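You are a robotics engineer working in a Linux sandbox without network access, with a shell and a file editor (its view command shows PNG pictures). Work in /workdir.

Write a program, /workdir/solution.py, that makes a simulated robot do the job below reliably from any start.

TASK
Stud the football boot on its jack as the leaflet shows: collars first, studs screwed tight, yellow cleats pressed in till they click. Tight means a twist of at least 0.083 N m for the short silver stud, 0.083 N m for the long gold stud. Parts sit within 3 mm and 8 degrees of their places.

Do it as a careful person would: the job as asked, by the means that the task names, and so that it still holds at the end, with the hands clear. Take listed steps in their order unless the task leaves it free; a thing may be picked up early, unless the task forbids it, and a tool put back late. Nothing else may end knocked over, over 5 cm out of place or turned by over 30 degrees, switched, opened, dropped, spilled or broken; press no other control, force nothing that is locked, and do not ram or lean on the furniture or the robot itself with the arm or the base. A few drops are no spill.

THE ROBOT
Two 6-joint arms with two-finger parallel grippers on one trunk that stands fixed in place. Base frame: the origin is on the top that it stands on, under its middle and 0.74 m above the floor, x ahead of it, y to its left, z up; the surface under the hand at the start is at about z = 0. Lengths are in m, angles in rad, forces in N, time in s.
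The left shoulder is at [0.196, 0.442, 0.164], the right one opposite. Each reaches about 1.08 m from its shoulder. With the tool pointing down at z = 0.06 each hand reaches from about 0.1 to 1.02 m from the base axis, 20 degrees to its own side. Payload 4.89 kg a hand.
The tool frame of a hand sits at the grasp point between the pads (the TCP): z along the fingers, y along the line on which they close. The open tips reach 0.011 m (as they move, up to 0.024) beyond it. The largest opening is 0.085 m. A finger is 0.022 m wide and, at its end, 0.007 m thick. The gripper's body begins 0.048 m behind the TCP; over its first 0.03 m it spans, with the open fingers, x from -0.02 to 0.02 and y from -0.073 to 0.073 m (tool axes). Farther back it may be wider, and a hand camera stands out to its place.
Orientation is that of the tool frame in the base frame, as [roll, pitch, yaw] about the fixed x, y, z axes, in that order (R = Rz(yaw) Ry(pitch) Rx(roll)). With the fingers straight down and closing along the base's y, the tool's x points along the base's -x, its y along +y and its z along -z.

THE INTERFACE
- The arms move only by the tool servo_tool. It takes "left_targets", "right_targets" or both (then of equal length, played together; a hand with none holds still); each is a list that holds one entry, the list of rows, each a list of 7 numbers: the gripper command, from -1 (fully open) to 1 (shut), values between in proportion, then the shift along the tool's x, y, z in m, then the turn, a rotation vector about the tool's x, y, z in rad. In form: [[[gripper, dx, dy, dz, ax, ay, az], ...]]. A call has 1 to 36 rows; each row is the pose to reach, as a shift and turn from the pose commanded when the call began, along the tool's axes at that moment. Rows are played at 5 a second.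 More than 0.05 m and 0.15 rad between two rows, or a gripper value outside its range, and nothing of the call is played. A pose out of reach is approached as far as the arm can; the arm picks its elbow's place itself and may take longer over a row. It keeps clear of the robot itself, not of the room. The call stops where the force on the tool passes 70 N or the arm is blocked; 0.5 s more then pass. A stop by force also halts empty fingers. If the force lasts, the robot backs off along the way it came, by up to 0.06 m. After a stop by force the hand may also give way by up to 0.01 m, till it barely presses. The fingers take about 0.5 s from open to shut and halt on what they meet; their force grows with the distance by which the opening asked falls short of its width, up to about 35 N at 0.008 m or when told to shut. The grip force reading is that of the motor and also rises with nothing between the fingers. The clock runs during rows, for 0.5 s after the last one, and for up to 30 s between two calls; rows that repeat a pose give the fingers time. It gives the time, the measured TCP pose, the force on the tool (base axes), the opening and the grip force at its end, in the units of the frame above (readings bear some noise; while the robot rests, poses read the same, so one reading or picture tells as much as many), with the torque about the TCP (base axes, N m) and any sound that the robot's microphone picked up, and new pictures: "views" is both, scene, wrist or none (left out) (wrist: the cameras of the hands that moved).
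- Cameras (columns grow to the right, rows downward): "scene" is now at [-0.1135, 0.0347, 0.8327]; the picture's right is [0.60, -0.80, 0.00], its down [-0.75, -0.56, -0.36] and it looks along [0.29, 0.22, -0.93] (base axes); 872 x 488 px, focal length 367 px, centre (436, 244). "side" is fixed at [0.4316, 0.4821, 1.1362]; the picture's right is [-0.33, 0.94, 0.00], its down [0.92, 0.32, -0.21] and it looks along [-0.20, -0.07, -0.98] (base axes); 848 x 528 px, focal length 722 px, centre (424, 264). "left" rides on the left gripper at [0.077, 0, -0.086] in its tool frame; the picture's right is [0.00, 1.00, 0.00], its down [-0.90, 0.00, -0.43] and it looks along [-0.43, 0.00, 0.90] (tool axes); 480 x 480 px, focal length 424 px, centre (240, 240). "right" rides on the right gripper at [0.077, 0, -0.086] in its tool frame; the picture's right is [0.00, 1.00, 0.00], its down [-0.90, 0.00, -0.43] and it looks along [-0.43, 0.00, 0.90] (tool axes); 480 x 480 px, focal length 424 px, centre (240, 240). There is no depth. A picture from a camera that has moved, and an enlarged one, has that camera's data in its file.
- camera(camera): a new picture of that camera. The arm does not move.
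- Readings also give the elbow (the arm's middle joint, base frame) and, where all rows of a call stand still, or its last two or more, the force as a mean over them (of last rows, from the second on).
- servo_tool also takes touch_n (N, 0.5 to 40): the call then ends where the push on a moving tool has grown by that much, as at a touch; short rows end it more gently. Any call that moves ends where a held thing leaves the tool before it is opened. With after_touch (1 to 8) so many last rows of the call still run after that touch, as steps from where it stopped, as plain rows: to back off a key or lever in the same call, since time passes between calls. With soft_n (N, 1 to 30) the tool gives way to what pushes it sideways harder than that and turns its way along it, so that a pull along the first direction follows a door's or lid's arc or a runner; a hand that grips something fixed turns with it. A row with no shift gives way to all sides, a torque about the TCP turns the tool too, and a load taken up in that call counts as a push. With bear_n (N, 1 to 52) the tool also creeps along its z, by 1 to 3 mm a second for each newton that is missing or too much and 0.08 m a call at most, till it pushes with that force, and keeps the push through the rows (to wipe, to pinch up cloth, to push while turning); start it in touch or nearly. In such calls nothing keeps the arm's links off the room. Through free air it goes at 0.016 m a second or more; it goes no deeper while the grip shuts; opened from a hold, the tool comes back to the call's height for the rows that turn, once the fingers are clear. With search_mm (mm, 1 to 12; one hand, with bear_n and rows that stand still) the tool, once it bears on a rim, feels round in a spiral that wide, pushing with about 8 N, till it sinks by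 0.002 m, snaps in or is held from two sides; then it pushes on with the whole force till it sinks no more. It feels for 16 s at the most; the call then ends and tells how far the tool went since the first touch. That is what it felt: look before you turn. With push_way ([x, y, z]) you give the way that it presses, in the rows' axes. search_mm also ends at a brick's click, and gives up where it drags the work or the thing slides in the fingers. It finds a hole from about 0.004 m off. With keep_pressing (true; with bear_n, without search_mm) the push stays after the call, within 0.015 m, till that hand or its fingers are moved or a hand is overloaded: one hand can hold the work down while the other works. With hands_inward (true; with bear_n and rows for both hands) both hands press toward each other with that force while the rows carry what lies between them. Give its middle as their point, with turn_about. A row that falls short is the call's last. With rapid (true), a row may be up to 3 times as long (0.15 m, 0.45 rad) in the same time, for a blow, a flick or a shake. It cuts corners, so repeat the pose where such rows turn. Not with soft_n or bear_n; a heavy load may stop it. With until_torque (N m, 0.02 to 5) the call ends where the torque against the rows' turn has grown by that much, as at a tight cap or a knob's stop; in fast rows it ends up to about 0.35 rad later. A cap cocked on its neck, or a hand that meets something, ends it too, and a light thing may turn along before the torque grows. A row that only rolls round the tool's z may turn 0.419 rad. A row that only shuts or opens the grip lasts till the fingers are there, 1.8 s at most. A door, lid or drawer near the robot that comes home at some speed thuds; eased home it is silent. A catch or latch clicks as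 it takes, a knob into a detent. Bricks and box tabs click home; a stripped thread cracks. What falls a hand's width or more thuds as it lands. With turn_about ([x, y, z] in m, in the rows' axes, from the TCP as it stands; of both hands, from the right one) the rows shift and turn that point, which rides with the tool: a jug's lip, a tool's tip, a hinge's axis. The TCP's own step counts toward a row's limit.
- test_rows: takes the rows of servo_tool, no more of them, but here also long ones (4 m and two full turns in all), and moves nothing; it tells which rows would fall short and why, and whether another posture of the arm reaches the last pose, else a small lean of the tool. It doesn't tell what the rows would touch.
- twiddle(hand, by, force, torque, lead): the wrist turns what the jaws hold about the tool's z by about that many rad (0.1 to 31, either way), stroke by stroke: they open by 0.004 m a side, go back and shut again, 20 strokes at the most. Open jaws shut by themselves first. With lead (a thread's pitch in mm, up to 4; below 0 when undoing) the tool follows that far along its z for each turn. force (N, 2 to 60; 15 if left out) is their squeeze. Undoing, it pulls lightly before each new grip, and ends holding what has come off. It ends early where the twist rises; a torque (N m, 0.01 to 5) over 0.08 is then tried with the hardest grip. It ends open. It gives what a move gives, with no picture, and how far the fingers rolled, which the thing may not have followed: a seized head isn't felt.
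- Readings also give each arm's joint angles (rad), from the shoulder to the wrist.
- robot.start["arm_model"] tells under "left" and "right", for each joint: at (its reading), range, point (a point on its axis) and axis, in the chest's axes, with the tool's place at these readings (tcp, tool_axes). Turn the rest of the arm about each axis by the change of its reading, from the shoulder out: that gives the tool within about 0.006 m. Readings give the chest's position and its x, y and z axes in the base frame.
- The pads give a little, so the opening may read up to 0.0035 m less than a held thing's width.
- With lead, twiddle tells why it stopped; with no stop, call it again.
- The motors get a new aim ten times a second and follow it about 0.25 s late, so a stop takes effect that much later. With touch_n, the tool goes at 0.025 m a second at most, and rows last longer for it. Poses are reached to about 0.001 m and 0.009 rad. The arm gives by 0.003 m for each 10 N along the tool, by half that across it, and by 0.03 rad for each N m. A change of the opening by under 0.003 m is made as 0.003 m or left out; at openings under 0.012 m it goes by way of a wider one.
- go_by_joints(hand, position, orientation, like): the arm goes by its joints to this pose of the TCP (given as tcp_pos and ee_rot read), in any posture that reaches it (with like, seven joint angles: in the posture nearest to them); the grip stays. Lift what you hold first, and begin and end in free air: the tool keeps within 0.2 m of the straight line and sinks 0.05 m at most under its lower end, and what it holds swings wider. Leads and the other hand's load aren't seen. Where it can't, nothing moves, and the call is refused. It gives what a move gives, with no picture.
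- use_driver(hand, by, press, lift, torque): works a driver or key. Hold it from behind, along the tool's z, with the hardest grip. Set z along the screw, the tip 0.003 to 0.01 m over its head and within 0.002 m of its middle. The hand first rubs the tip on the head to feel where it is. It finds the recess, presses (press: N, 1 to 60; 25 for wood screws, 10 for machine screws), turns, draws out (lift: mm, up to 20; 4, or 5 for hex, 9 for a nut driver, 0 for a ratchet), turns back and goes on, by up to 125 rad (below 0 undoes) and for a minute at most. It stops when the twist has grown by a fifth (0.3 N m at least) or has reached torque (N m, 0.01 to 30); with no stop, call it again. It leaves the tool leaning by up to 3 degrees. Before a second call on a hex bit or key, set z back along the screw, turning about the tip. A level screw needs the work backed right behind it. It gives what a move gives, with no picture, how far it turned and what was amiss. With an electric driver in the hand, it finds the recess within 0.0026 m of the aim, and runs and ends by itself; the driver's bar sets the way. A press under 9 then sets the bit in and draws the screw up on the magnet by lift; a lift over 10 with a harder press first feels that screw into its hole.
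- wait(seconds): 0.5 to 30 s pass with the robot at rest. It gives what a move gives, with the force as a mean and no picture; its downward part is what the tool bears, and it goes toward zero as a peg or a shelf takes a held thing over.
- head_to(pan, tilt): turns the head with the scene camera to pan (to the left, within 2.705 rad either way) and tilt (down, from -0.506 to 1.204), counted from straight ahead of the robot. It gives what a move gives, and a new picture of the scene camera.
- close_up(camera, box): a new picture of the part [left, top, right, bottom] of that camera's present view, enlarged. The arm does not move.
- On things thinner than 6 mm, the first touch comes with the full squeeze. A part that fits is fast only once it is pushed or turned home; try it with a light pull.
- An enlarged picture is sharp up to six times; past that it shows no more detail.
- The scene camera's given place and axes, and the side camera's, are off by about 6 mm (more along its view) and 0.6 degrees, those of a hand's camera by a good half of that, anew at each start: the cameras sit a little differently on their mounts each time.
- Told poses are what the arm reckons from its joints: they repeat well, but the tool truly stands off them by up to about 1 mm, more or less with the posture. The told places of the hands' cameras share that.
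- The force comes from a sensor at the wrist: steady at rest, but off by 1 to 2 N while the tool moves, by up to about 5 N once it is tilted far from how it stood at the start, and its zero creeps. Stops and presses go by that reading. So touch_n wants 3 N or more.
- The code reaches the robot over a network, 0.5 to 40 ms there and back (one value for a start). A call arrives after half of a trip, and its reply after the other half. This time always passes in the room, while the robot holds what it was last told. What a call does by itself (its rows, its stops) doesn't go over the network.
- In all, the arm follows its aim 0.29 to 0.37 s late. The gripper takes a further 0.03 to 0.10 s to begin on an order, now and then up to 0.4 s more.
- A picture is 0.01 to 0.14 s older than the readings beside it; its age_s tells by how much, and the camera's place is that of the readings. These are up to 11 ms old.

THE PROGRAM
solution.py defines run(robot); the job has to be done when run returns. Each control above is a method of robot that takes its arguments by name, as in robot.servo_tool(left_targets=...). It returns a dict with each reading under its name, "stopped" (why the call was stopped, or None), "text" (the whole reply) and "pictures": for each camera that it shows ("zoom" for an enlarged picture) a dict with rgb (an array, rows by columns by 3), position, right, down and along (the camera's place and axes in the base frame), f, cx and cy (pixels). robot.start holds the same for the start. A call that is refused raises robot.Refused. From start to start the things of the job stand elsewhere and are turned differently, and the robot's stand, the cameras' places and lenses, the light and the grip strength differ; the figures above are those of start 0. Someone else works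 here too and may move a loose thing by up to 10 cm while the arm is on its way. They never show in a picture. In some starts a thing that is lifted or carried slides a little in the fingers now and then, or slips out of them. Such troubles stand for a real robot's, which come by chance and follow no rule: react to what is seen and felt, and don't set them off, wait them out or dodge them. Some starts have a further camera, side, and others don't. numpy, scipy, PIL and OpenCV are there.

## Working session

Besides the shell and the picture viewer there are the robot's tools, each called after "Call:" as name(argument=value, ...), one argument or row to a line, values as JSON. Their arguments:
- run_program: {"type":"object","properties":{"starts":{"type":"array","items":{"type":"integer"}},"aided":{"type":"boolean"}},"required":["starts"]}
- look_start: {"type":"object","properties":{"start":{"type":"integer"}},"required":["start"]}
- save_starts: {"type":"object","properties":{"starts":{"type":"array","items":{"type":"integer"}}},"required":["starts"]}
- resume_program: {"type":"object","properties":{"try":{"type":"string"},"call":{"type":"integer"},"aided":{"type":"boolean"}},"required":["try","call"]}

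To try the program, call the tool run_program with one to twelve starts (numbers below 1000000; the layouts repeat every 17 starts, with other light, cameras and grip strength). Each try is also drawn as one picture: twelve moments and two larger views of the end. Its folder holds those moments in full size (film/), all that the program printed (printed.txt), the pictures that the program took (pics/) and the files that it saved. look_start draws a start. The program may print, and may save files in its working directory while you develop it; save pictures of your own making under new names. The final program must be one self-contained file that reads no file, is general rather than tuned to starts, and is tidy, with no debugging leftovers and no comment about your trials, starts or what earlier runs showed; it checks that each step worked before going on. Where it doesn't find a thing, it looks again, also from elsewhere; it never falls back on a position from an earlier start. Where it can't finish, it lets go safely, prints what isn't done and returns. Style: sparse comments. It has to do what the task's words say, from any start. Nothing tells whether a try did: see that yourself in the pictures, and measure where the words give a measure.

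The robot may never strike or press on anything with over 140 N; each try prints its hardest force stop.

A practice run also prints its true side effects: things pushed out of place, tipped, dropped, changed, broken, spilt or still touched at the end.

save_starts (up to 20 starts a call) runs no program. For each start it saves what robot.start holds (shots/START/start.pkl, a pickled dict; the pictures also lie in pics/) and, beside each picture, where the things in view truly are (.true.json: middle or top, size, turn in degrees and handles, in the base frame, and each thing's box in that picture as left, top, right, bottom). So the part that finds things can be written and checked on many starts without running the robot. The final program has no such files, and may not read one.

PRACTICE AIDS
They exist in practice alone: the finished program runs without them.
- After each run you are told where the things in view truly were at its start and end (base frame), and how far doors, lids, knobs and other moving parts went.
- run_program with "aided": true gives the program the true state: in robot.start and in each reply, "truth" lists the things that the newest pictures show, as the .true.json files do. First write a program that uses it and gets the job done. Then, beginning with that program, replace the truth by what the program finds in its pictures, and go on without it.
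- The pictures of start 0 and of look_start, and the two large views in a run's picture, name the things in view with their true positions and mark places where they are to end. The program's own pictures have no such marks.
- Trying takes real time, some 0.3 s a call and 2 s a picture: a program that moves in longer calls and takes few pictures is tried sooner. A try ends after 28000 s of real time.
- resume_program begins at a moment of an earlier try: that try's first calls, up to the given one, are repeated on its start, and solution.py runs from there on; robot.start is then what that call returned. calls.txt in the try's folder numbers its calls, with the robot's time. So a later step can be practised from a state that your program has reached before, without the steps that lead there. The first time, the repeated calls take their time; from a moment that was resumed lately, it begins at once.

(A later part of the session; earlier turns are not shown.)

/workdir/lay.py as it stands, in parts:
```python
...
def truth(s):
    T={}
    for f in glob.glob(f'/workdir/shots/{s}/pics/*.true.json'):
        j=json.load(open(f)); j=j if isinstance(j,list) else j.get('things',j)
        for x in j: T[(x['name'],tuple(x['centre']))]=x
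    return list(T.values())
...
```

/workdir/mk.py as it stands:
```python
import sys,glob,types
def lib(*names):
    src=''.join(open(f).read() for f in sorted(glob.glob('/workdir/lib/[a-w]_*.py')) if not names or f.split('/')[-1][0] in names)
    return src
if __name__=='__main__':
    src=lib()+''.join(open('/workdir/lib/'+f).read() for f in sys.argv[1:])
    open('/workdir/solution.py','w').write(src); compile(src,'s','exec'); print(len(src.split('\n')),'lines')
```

```bash
cd /workdir && cat lib/g_survey.py lib/x_dev.py lib/x_s2.py dl.py sv.py sv3.py
```

```text
# ------------------------------------------------------------------ survey

def ground(x_range, y_range, step, z=0.0):
    x, y = np.meshgrid(np.arange(*x_range, step), np.arange(*y_range, step), indexing='ij')
    return np.float32(np.dstack([x, y, np.full(x.shape, z)]))


def visible(view, grid, screens=(), stride=5):
    """Which points of a grid the view shows, judged coarsely and with a margin."""
    coarse = grid[::stride, ::stride]
    seen = view.sees(coarse.reshape(-1, 3), 3, screens).reshape(coarse.shape[:2])
    seen = ndimage.binary_erosion(seen, border_value=1)
    return seen[np.ix_(*[np.minimum((np.arange(n) + stride // 2) // stride, m - 1) for n, m in zip(grid.shape, seen.shape)])]


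def mosaic(views, grid, measure, screens=()):
    """A measure of the pictures laid on a grid, as a mean over the views that show each point."""
    total, count = 0, 0
    for view in views:
        seen = visible(view, grid, screens)[..., None]
        total, count = total + measure(sample(view.rgb, view.project(grid))) * seen, count + seen
    return total / np.float32(np.maximum(count, 1))


def edge_ways(rgb):
    """Edges as complex numbers: twice their angle, and a strength of 0 to 1."""
    du, dv = gradients(rgb)
    doubled = ((dv + 1j * du) ** 2).sum(-1, keepdims=True)
    return doubled / (abs(doubled) + 0.02 * np.sqrt(abs(doubled)) + 1e-9)


def find_fixture(views, rim, details):
    """The pose of a fixture from the rim of its top face, and how well that shows."""
    step = 2 * MM
    grid = ground(*BENCH, step, rim.points[0, 2])
    field = fft.fft2(ndimage.gaussian_filter(mosaic(views, grid, edge_ways)[..., 0], 1.3))
    found = []
    for yaw in np.arange(0, 360, 3) * DEG:
        R, template = turn(yaw * Z), np.zeros(field.shape, np.complex64)
        np.add.at(template, tuple(np.rint(rim.points @ R.T / step).astype(int).T[:2]),
                  -(rim.tangents @ R.T @ [1, 1j, 0]) ** 2)
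        score = fft.ifft2(field * fft.fft2(template).conj()).real
        found.append((score.max(), pose(grid.reshape(-1, 3)[score.argmax()] * [1, 1, 0], R)))
    starts, fits = [], []
    for _, T in sorted(found, key=lambda f: -f[0]):
        if len(starts) < 5 and all(d > 0.02 or a > 0.3 for d, a in (gap(T, P) for P in starts)):
            starts.append(T)
            near = [v for v in views if v.sees(apply(T, rim.points[::10])).mean() > 0.6]
            sights = [(shape, view) for view in near for shape in (rim, details)]
            T = refine(sights[::2], T, [5 * MM, 5 * MM, 0, 0, 0, 0.05], reaches=(4, 3))
            T = refine(sights, T, [3 * MM, 3 * MM, 0, 0, 0, 0.02], reaches=(3, 2))
            T = refine(sights[1::2], T, [MM, MM, 0, 0, 0, 0.005], reaches=(2, 2))
            fits.append((np.mean([match(shape, T, view) for shape, view in sights] or 0), T))
    return max(fits, key=lambda fit: fit[0])


def relief(view, others):
    """Points on the edges in a picture, placed in space by two neighbouring views."""
    def detail(v):
        grey = tones(v.rgb, 0.8)[..., 0]
        return grey - cv2.GaussianBlur(grey, (0, 0), 2.4)

    def patch(image):
        return cv2.GaussianBlur(image, (0, 0), 2.0)[v, u]

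    mine, theirs = detail(view), [detail(other) for other in others]
    v, u = np.nonzero((abs(mine) > 0.025) & (np.indices(mine.shape).sum(0) % 2 == 0))
    corners, top, energy = np.float32([[0, 0], [479, 0], [0, 479], [479, 479]]), view.eye[2], patch(mine * mine)
    levels = top - 1 / np.linspace(1 / (top + 0.03), 1 / (top - 0.3), 80)
    cost = np.zeros((len(levels), len(u)), np.float32)
    for (k, z), (other, image) in itertools.product(enumerate(levels), zip(others, theirs)):
        H = cv2.getPerspectiveTransform(corners, np.float32(other.project(view.on_level(corners, z))))
        warped = cv2.warpPerspective(image, H, mine.shape, flags=cv2.INTER_LINEAR | cv2.WARP_INVERSE_MAP)
        cost[k] += patch((mine - warped) ** 2) / (energy + patch(warped * warped) + 1e-5) / len(others)
    k = cost[1:-1].argmin(0) + 1
    low, best, high = (cost[k + d, np.arange(len(k))] for d in (-1, 0, 1))
    rival = np.where(abs(np.arange(len(levels))[:, None] - k) > 3, cost, 9).min(0)
    k = k + np.clip(0.5 * (low - high) / np.maximum(low + high - 2 * best, 1e-6), -0.5, 0.5)
    points = view.on_level(np.c_[u, v], np.interp(k, np.arange(len(levels)), levels)[:, None])
    points = points[(best < 0.15) & (rival > 2 * best + 0.08)]
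    return points[view.sees(points)]


def clumps(points, cell, least):
    """Groups of points that hang together."""
    if len(points) < least:
        return []
    index = np.int32((points - points.min(0)) / cell)
    count = np.zeros(index.max(0) + 1, int)
    np.add.at(count, tuple(index.T), 1)
    labels = ndimage.label(count >= 3, np.ones((3, 3, 3)))[0][tuple(index.T)]
    return [points[labels == k] for k in np.flatnonzero(np.bincount(labels) >= least) if k]


def leaflet_block(points):
    """The tent whose front face runs through most of these points."""
    trios = points[np.random.default_rng(0).integers(len(points), size=(150, 3))]
    normals = unit(np.cross(trios[:, 1] - trios[:, 0], trios[:, 2] - trios[:, 0]) + 1e-12)
    face = points[max((abs((points - a) @ n) < 3 * MM for a, n in zip(trios[:, 0], normals)), key=np.sum)]
    middle = face.mean(0)
    normal = np.linalg.eigh(np.cov(face.T))[1][:, 0]
    normal *= np.sign(normal[2])
    if not 0.15 < normal[2] < 0.6:
        return None
    T = pose(middle * [1, 1, 0], turn(np.arctan2(normal[1], normal[0]) * Z))
    face = apply(inverse(T), points[abs((points - middle) @ normal) < 6 * MM])
    slope, top = normal[2] / norm(normal[:2]), max(LEAFLET_HEIGHT, np.quantile(face[:, 2], 0.99))
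    ridge = slope * (middle[2] - top)
    section = [(slope * middle[2], 0), (ridge, top), (min(slope * middle[2] - LEAFLET_DEPTH, ridge), 0)]
    return Block([(x, y, z) for x, z in section for y in np.quantile(face[:, 1], (0.002, 0.998))], T, 3 * MM)


def other_things(clouds, known):
    """Blocks for whatever else stands on the bench, and for the wall behind the leaflets."""
    def outside(points, blocks):
        return points[np.min([b.distance(points) for b in blocks], 0) > 0.012]

    clouds = [outside(cloud[cloud[:, 2] > 0.012], known) for cloud in clouds]
    tall = [c for c in clumps(np.vstack([cloud[cloud[:, 2] > 0.05] for cloud in clouds]), 0.025, 200)
            if np.ptp(c[:, :2], axis=0).max() > 0.1]
    tents = [tent for tent in map(leaflet_block, tall) if tent]
    wall = max([tent.high[0] for tent in tents] or [BENCH[0][1]]) / MM
    tents.append(Block(box((wall, wall + 300), (-1500, 1500), (0, 1500))))
    clouds = [outside(cloud, tents) for cloud in clouds]
    agreed = [cloud[cKDTree(np.vstack(clouds[:i] + clouds[i + 1:])).query(cloud)[0] < 4 * MM]
              for i, cloud in enumerate(clouds)]
    things = [c for c in clumps(np.vstack(agreed), 0.012, 25)
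              if np.quantile(c[:, 2], 0.7) > 0.019 and (np.ptp(c[:, :2], axis=0).max() > 0.035 or c[:, 2].max() > 0.045)]
    return tents + [Block(np.vstack([c, c * [1, 1, 0]]), margin=5 * MM) for c in things]


def part_signs(rgb):
    """How much each place looks like a small bright-edged, a yellow or a red thing."""
    du, dv = gradients(rgb)
    a, b, c = (cv2.GaussianBlur((p * q).sum(-1), (0, 0), 4.5) for p, q in ((du, du), (du, dv), (dv, dv)))
    _, red, yellow = tones(rgb, 3.0).transpose(2, 0, 1)
    red, yellow = (image - cv2.blur(image, (61, 61)) for image in (red, yellow))
    return np.dstack([np.sqrt(abs((a + c) / 2 - np.hypot((a - c) / 2, b))), yellow - red.clip(0), red])

import pickle, time, os
np.set_printoptions(precision=4, suppress=True, linewidth=200)
LOG = []; TAG = ['']
_look = Hand.look
def look(self, box=None):
    v = _look(self, box)
    LOG.append(dict(tag=TAG[0], hand=self.name, png=cv2.imencode('.png', v.rgb)[1], T=v.T, f=v.f, centre=v.centre, tool=self.at(), mount=self.mount,
                    opening=self.opening, box=box, t=self.reading['time']))
    return v
Hand.look = look
def dump(**k): pickle.dump(dict(log=LOG, **k), open('log.pkl', 'wb'))
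def station(truth):
    c=np.array([x['centre'] for x in truth if 'collar' in x['name']])
    best=None
    for cx in (.265,.315,.365):
        for cy in np.arange(.19,.6,.05):
            pegs=np.array([[cx+a,cy+b] for a in (-.03,.03) for b in (-.05,0,.05)])
            e=np.minimum(np.linalg.norm(c[:,None,:2]-pegs,axis=2).min(1),0.035).sum()
            if best is None or e<best[0]: best=(e,cx,cy)
    return best[1:]

def run(robot):
    hands = {n: Hand(robot, n) for n in MIRROR}
    unknown = [TABLE, *TRUNK, Block(box((100, 900), (-900, 900), (0, 270))), Block(box((630, 900), (-900, 900), (0, 1500)))]
    def travel(h, T):
        other = [o for o in hands.values() if o is not h][0]
        legs = route(h.name, h.aim, T, gripper_balls(h.opening), unknown + other.blocks())
        if legs is None: print('no route', h.name, T[:3, 3]); return False
        try: h.move([*legs[0], *legs[1], *legs[2]])
        except Trouble as e: print('trouble', e, h.name, T[:3, 3]); return False
        return True
    for h in hands.values(): travel(h, PARK[h.name])
    truths = []; done = set()
    for h, ys in ((hands['right'], (-0.36, -0.1)), (hands['left'], (0.42, 0.16))):
        for k, (x, y, tilt) in enumerate(((0.2, ys[0], 22), (0.2, ys[1], 22), (0.39, ys[1], 7), (0.39, ys[0], 7))):
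            R = down(0, tilt*DEG); T = pose(np.array([x, y, 0.58]) - R @ MOUNT[:3, 3], R)
            if not travel(h, T): continue
            if k == 0: TAG[0] = 'finger'; print('calibrated %.2f' % h.calibrate(), end=' ')
            TAG[0] = 'survey'; h.look()
            h.go(shifted(T, 0.06*X if x < .3 else -0.06*X)); h.look()
            h.go(shifted(T, -np.sign(y)*0.06*Y)); v = h.look()
            for t in robot.camera(camera=h.name)['truth']:
                truths.append(t); key = tuple(t['centre']); uv = v.project(np.array(key))
                if ('stud' in t['name'] or 'cleat' in t['name']) and key not in done and 'box' in t and v.inside(uv, 30) and (uv[1] < 290 or abs(uv[0]-240) < 120):
                    done.add(key); TAG[0] = t; h.zoom(np.array(key), 0.03)
        travel(h, PARK[h.name])
    dump(truth=robot.start['truth'] + truths, station=station(robot.start['truth']))
    print(len(done))
import pickle,cv2,numpy as np,glob
np.set_printoptions(precision=4,suppress=True,linewidth=200)
def data(f):
    d=pickle.load(open(f if f.endswith('pkl') else glob.glob(f'/workdir/runs/{f}')[-1]+'/log.pkl','rb'))
    for e in d['log']:
        if 'pic' in e and e['pic']['rgb'].ndim<3: e['pic']['rgb']=cv2.imdecode(e['pic']['rgb'],1)
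    return d
def sheet(ims,out,cols,scale=1.0):
    h=max(i.shape[0] for i in ims);w=max(i.shape[1] for i in ims);g=[]
    for i in ims:
        c=np.zeros((h,w,3),np.uint8);c[:i.shape[0],:i.shape[1]]=i[:,:,::-1] if i.ndim==3 else i[:,:,None]
        g.append(cv2.resize(c,None,fx=scale,fy=scale,interpolation=cv2.INTER_AREA))
    while len(g)%cols: g.append(np.zeros_like(g[0]))
    cv2.imwrite('/workdir/my/'+out,np.vstack([np.hstack(g[k:k+cols]) for k in range(0,len(g),cols)]))
import mk
open('/workdir/my/cur.py','w').write(mk.lib())
import sys; sys.path.insert(0,'/workdir/my')
from cur import *
NOM=pose((0.077,0,-0.086),np.array([[0,1,0],[-np.cos(.4445),0,-np.sin(.4445)],[-np.sin(.4445),0,np.cos(.4445)]]).T)
def view(e,mount=NOM,local=False):
    c=e['pic']; return View(c['rgb'],mount if local else e['tool']@mount,c['f'],(c['cx']-.5,c['cy']-.5))
def draw(v,items,k=1):
    im=cv2.resize(v.rgb,None,fx=k,fy=k,interpolation=cv2.INTER_CUBIC).copy()
    for it in items:
        sh,T=it[:2]
        for p in drawn(sh,T,v,it[3] if len(it)>3 else None)[1]: cv2.circle(im,tuple(np.rint((p+.5)*k-.5).astype(int).tolist()),0 if k<2 else 1,it[2] if len(it)>2 else (0,255,0),-1)
    return im
def load(f):
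    d=pickle.load(open(sorted(glob.glob(f'/workdir/runs/{f}'))[-1]+'/log.pkl','rb'))
    for e in d['log']: e['v']=View(cv2.imdecode(e['png'],1),e['T'],e['f'],e['centre'])
    return d
from dl import *
import time,lay
M=pickle.load(open('my/mounts.pkl','rb'))
def views(s):
    d=load(f'01[56]_start{s}'); V=[]
    for e in d['log']:
        if e['tag']=='survey':
            h=e['hand']; o='left' if h=='right' else 'right'
            V.append(View(e['v'].rgb,e['tool']@M[s,h],e['f'],e['centre'],finger_blocks(e['tool'],OPEN)+arm_blocks(h,e['tool'])+arm_blocks(o,PARK[o])+TRUNK))
    return d,V
if __name__=='__main__':
  F={}
  for s in range(17):
    d,V=views(s); cx,cy=d['station']; t=time.time(); out=''
    for n,rim,mk_,o in (('H',HOLDER_RIM,HOLDER_MARKS,(cx+.03,cy-.48)),('T',TRAY_RIM,TRAY_MARKS,(cx,cy)),('B',BOOT_RIM,BOOT_MARKS,(cx+.04,cy-.23))):
        q,T=find_fixture(V[::3],rim,mk_); F[s,n]=T; out+=' %s %.2f %s %.1f'%(n,q,((T[:2,3]-o)/MM).round(1),np.degrees(turn_of(T[:3,:3])[2]))
    t1=time.time(); F[s,'P']=np.vstack([relief(V[i],V[i+1:i+3]) for i in range(0,len(V),3)])
    print(s,out,'%.1f %.1f'%(t1-t,time.time()-t1),len(F[s,'P']),flush=True)
  pickle.dump(F,open('my/fix.pkl','wb'))
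from sv import *
F=pickle.load(open('my/fix.pkl','rb')); ims=[]
def terrain(g,s):
    g=g.copy()
    for T,(a,b),z in ((F[s,'H'],(90,80),16),(F[s,'T'],(60,80),11),(F[s,'B']@pose((0,.0315,0)),(51,76.5),10)):
        l=apply(inverse(T),g); g[(abs(l[...,0])<a*MM)&(abs(l[...,1])<b*MM),2]=z*MM
    return g+np.float32([0,0,.007])
for s in range(17):
    d,V=views(s); t=time.time()
    known=[*TRUNK,*holder_blocks(F[s,'H']),*tray_blocks(F[s,'T']),*boot_blocks(F[s,'B'])]
    O=F[s,'O']=other_things(F[s,'C'],known)
    g=terrain(ground(*BENCH,.00125),s)
    S=mosaic([v for i,v in enumerate(V) if i%3!=1 or i%12>5],g,part_signs,O+boot_blocks(F[s,'B'])[:4]); t=time.time()-t
    tr={tuple(x['centre']):x['name'] for x in d['truth']+lay.truth(s) if 'stud' in x['name'] or 'cleat' in x['name']}; P=np.array(list(tr)); N=list(tr.values()); out=''
    for ch,names in ((0,'s'),(1,'ly'),(2,'r')):
        a=S[...,ch]; ij=np.argwhere((a==ndimage.maximum_filter(a,11))&(a>.004)); ij=ij[np.argsort(-a[tuple(ij.T)])][:200]; C=g[tuple(ij.T)]; val=a[tuple(ij.T)]
        D=norm(C[:,None,:2]-P[:,:2],axis=2); other=D.min(1)>.012; rk=np.cumsum(other)
        out+=' |'+' '.join((f'{rk[D[:,k].argmin()]}:{val[D[:,k].argmin()]*100:.0f}' if D[:,k].min()<.012 else 'MISS') for k,n in enumerate(N) if n[0] in names)+' f%.0f'%(100*val[other].max())
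    print(s,'%.1f'%t,out)
    if s in (0,9): ims+=[np.uint8(np.clip(S*[4000,800,500],0,255))]
sheet(ims,'a.png',2,.7); pickle.dump(F,open('my/fix.pkl','wb'))
```

```bash
cd /workdir && cat lay.py && cat dims.py && ls src runs shots | head -120 && sed -i 's/drawn(sh,T,v,it\[3\] if len(it)>3 else None)/drawn(sh,T,v)/' dl.py && python3 -c "
import lay
for t in lay.truth(4): print(t)
" | cut -c1-260
```

```text
import pickle,json,glob,numpy as np
def truth(s):
    T={}
    for f in glob.glob(f'/workdir/shots/{s}/pics/*.true.json'):
        j=json.load(open(f)); j=j if isinstance(j,list) else j.get('things',j)
        for x in j: T[(x['name'],tuple(x['centre']))]=x
    return list(T.values())
def station(s):
    c=np.array([x['centre'] for x in truth(s) if 'collar' in x['name']])
    best=None
    for cx in (.265,.315,.365):
        for cy in np.arange(.19,.6,.05):
            pegs=np.array([[cx+a,cy+b] for a in (-.03,.03) for b in (-.05,0,.05)])
            e=np.minimum(np.linalg.norm(c[:,None,:2]-pegs,axis=2).min(1),0.035).sum()
            if best is None or e<best[0]: best=(e,cx,cy)
    return best[1:],len(c)
from dl import *
d=data('013_start9'); q,m=find_mount([view(e) for e in d['log'] if e['tag']=='finger' and e['hand']=='right']); print(q)
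def stud(p): return Solid([[ring(7.5,0,6),ring(7.5,p['L'],6)],[ring(p['r1'],p['L']),ring(p['r2'],p['L']+p['h2']),ring(p['r3'],p['L']+p['h3'])],[ring(p['rs'],0,16),ring(p['rs'],-p['l1'],16),ring(p['rt'],-p['l2'],16)]],step=.4)
def cleat(p): return Solid([[oblong(20,p['w0'],0),oblong(p['a1'],p['w1'],p['h1']),oblong(p['a2'],p['w2'],p['h2'])],[oblong(p['ta'],p['tw'],0),oblong(p['ta'],p['tw'],-p['t1']),oblong(p['tb'],p['tv'],-p['t2'])]],step=.4)
S=dict(r1=6.2,r2=5.3,h2=2.4,r3=2,h3=3,rs=2.35,l1=9,rt=1.3,l2=10.2)
ims=[]
for tag,mk_,p,h in (('short silver stud',stud,dict(S,L=8),6.5),('long gold stud',stud,dict(S,L=13),6.5),('yellow cleat',cleat,dict(w0=8,a1=19.3,w1=7.6,h1=8,a2=14,w2=3,h2=12,ta=12,tw=4,t1=4,tb=9.5,tv=2,t2=5.8),4)):
    V=[view(e,m) for e in d['log'] if e['tag']==tag]; sh=mk_(p); Ts=[]
    for v in V:
        c=v.on_level((240,240),h*MM); w=v.around(c,.024,.3*MM)
        r=search(sh,[pose(c,turn(a*DEG*Z)@turn(90*DEG*X))@pose(-2*MM*Z) for a in range(0,360,6)],w,25); T=slid(r[0][1],w,r[0][2])
        T=refine([(sh,w)],T,[.005,.005,.001,.02,.02,.2]); Ts.append(refine([(sh,v)],T,[.005,.005,.002,.02,.02,.2],reaches=(6,4,3,2)))
    def score(p): sh=mk_(p); return np.mean([match(sh,T,v) for T,v in zip(Ts,V)])
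    s0=score(p)
    for it in range(4):
        for k in p:
            p=max((dict(p,**{k:round(p[k]+x,2)}) for x in ((0,-.6,-.3,-.1,.1,.3,.6) if it<3 else (0,-.1,-.05,.05,.1))),key=score)
        sh=mk_(p); Ts=[refine([(sh,v)],T,[.005,.005,.005,.02,.02,.2],reaches=(3,2,2)) for T,v in zip(Ts,V)]
    print(tag,'%.2f -> %.2f'%(s0,score(p)),p); print((np.array([T[:3,3] for T in Ts])/MM).round(1).tolist(),[np.degrees(np.arcsin(T[2,2])).round(1).item() for T in Ts])
    ims+=[draw(v,[(sh,T,(0,0,255))])[100:380,100:380] for T,v in zip(Ts,V)]
sheet(ims,'a.png',6,.95)
runs:
002_start4
003_start4
004_start4
005_start4
006_start4
007_start4
008_start4
009_start4
010_start4
011_start12
011_start15
011_start2
011_start5
012_start13
013_start9
014_start0
014_start10
014_start11
015_start0
015_start1
015_start2
015_start3
015_start4
015_start5
015_start6
015_start7
015_start8
016_start10
016_start11
016_start12
016_start13
016_start14
016_start15
016_start16
016_start9

shots:
0
1
10
11
12
13
14
15
16
2
3
4
5
6
7
8
9

src:
base0.py
base1.py
e1.py
e2.py
e3.py
e4.py
kin0.py
{'name': 'red stud collar', 'centre': [0.335, 0.24, 0.02], 'size': [0.02, 0.019, 0.007], 'yaw': -90.0, 'tilt': 0, 'foot_top_z': [0.016, 0.023]}
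{'name': 'red stud collar', 'centre': [0.336, 0.29, 0.02], 'size': [0.02, 0.019, 0.007], 'yaw': -86.0, 'tilt': 0, 'foot_top_z': [0.016, 0.023]}
{'name': 'red stud collar', 'centre': [0.351, 0.34, 0.015], 'size': [0.02, 0.019, 0.007], 'yaw': -85.0, 'tilt': 26, 'foot_top_z': [0.008, 0.023]}
{'name': 'red stud collar', 'centre': [0.372, 0.247, 0.012], 'size': [0.02, 0.019, 0.007], 'yaw': -107.0, 'tilt': 0, 'foot_top_z': [0.008, 0.015]}
{'name': 'red stud collar', 'centre': [0.395, 0.29, 0.02], 'size': [0.02, 0.019, 0.007], 'yaw': -90.0, 'tilt': 0, 'foot_top_z': [0.016, 0.023]}
{'name': 'red stud collar', 'centre': [0.395, 0.34, 0.02], 'size': [0.02, 0.019, 0.007], 'yaw': -90.0, 'tilt': 0, 'foot_top_z': [0.016, 0.023]}
{'name': 'short silver stud', 'centre': [0.256, -0.21, 0.006], 'size': [0.013, 0.015, 0.022], 'yaw': 65.0, 'tilt': 90, 'foot_top_z': [0.0, 0.013]}
{'name': 'short silver stud', 'centre': [0.243, 0.053, 0.006], 'size': [0.013, 0.015, 0.022], 'yaw': -64.0, 'tilt': 90, 'foot_top_z': [0.0, 0.013]}
{'name': 'short silver stud', 'centre': [0.308, -0.042, 0.006], 'size': [0.013, 0.015, 0.022], 'yaw': -49.0, 'tilt': 90, 'foot_top_z': [0.0, 0.013]}
{'name': 'short silver stud', 'centre': [0.551, -0.177, 0.006], 'size': [0.013, 0.015, 0.022], 'yaw': -169.0, 'tilt': 90, 'foot_top_z': [0.0, 0.013]}
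{'name': 'long gold stud', 'centre': [0.19, 0.082, 0.006], 'size': [0.013, 0.015, 0.027], 'yaw': 112.0, 'tilt': 90, 'foot_top_z': [0.0, 0.013]}
{'name': 'long gold stud', 'centre': [0.53, -0.226, 0.006], 'size': [0.013, 0.015, 0.027], 'yaw': -8.0, 'tilt': 90, 'foot_top_z': [0.0, 0.013]}
{'name': 'yellow cleat', 'centre': [0.584, -0.267, 0.004], 'size': [0.008, 0.02, 0.018], 'yaw': -77.0, 'tilt': 91, 'foot_top_z': [0.0, 0.009]}
{'name': 'yellow cleat', 'centre': [0.471, -0.033, 0.004], 'size': [0.008, 0.02, 0.018], 'yaw': 162.0, 'tilt': 91, 'foot_top_z': [0.0, 0.009]}
{'name': 'leaflet', 'centre': [0.619, 0.067, 0.133], 'size': [0.42, 0.193, 0.265], 'yaw': -91.0, 'tilt': 0, 'foot_top_z': [0.0, 0.265], 'box': [0, 125, 317, 437]}
{'name': 'small brush wheel', 'centre': [0.395, -0.405, 0.017], 'size': [0.098, 0.098, 0.034], 'yaw': -90.0, 'tilt': 0, 'foot_top_z': [0.0, 0.034]}
```

View /workdir/start0/pics/000_side.png

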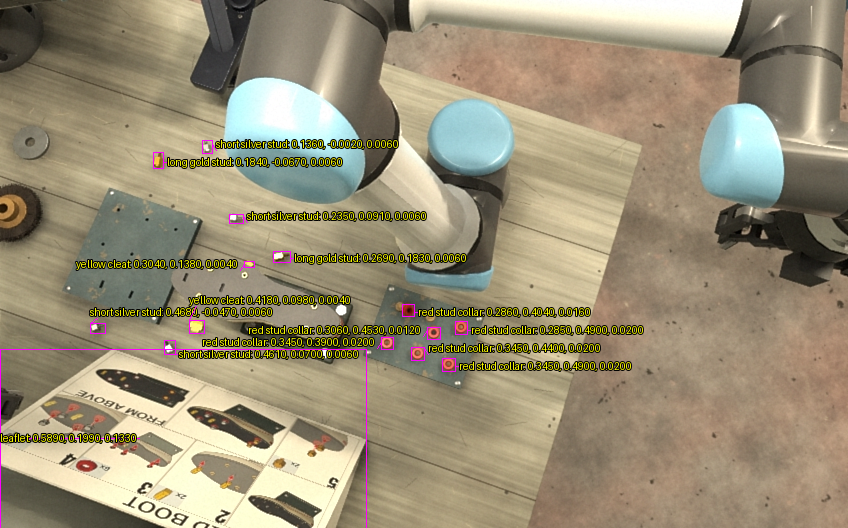

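```bash
cd /workdir && time python3 dims.py
```

```text
0.9088864525612737
short silver stud 0.66 -> 0.68 {'r1': 6.25, 'r2': 5.4, 'h2': 2.3, 'r3': 1.8, 'h3': 3.45, 'rs': 2.4, 'l1': 9.2, 'rt': 1.5, 'l2': 10.6, 'L': 8.1}
[[205.5, -117.6, 5.6], [205.1, -117.5, 5.5], [205.5, -117.6, 5.3], [205.5, -117.2, 5.9]] [-0.0, 0.0, 0.1, -0.0]
long gold stud 0.81 -> 0.85 {'r1': 6.15, 'r2': 5.4, 'h2': 2.15, 'r3': 2.05, 'h3': 3.2, 'rs': 2.15, 'l1': 9.0, 'rt': 1.5, 'l2': 10.6, 'L': 13.2}
[[504.7, -155.9, 5.4], [504.4, -155.7, 5.7], [504.6, -156.5, 4.8], [504.8, -155.3, 5.3]] [0.3, 0.1, -0.1, 0.3]
yellow cleat 0.83 -> 0.86 {'w0': 9.1, 'a1': 19.4, 'w1': 7.3, 'h1': 7.95, 'a2': 14.05, 'w2': 3.0, 'h2': 11.95, 'ta': 12.15, 'tw': 3.6, 't1': 3.8, 'tb': 9.6, 'tv': 2.15, 't2': 5.55}
[[509.3, -103.9, 4.0], [509.1, -104.6, 5.8], [508.9, -103.8, 4.9], [508.3, -104.7, 5.4]] [1.7, -0.9, 1.8, 0.4]
real	0m37.855s
user	0m39.209s
sys	0m0.197s
```

```bash
cd /workdir && cat feas2.py && cat src/e4.py | head -80
```

```text
from feas import *
SH={'s':stud_shape(8),'g':stud_shape(13),'c':CLEAT_SHAPE}
def rough(k,T,name,bl):
    pts=apply(T,SH[k].corners); out=[]
    for psi in range(0,360,15):
        y=turn(psi*DEG*Z)@T[:3,0]; x=np.cross(y,-Z); a=pts@y; w=np.ptp(a)
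        c=apply(T,{'s':4,'g':6,'c':4}[k]*MM*Z); c=c+y*((a.max()+a.min())/2-c@y); c[2]=0
        op=w+7*MM; P=[];tags=[]
        for th in range(-60,61,10):
          for ph in (-10,-5,0,5,10):
            R=turn(ph*DEG*x)@np.c_[x,y,-Z]@turn(th*DEG*Y)
            corners=gripper_balls(op)[:PAD_BALLS]; corners=corners[corners[:,3]==0,:3]@R.T
            low=R@np.array([np.clip(-th/30,-1,1)*-8*MM,0,tip_of(op)])
            if R[2,0]*low@R[:,0]>0: low=R@np.array([np.clip(-th/30,-1,1)*8*MM,0,tip_of(op)])
            p=c-low; p[2]=MM-corners[:,2].min()
            P.append(pose(p,R)); tags.append((psi,th,ph))
        co,le,_=costs(name,np.array(P),gripper_balls(op),bl)
        out+=[(round(a,2),t) for a,t in zip(co,tags) if np.isfinite(a)]
    return out
for s in range(17):
    H,B,bl,parts=world(s)
    for i,(k,c,yaw) in enumerate(parts):
        others=[Block(drum(13,0,13),pose((p[1][0],p[1][1],0))) for j,p in enumerate(parts) if j!=i]
        G,w=lying_grasps(k)
        R=turn((yaw+90)*DEG*Z)@turn(90*DEG*X); T=pose((c[0],c[1],{'c':.004}.get(k,.0065)),R)@pose(-{'s':.2,'g':2.7,'c':3}[k]*MM*Z)
        P=np.array([T@g[2] for g in G]); ok=np.zeros(len(G),bool)
        for h in MIRROR: ok|=np.isfinite(costs(h,P,gripper_balls((w+8)*MM),bl+others)[0])
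        if ok.sum()<3:
            o=sorted(sum((rough(k,T,h,bl+others) for h in MIRROR),[])); o0=[x for x in o if x[1][2]==0]
            print(s,k,((c-B[:3,3])[:2]/MM).round().tolist(),yaw,len(o),len(o0),[(float(a),b) for a,b in o[:1]+o0[:1]])
def run(robot):
    b=C(robot); Z=np.array([0,0,1.])
    h='left'; b.g[h]=1-2*0.0196/0.085
    r=b.call('wait',seconds=1); b.show(h,'free')
    b.grip(h,0); b.show(h,'grip')
    r=b.call('wait',seconds=1); b.show(h,'held')
    p,R=b.cmd[h]
    for a in list(np.arange(1,31)*0.026)+list(0.78+np.arange(1,20)*0.06):
        r=b.line(h,p,R@rv([0,0,a]),hold=3); print('%.3f'%a,r[h+'_ee_rot'][2],r[h+'_ft_torque'],r[h+'_ft_force'],r[h+'_gripper_width'],[k for k in r if 'sound' in k or 'heard' in k],[l for l in r['text'].split('\n') if not l.startswith(('left','right','time','chest','head'))])
    b.grip(h,0.02)
    print([(x['centre'],x['yaw'],x['tilt']) for x in b.call('camera',camera=h).get('truth',[]) if 'silver' in x['name'] and x['centre'][2]>.1])
```

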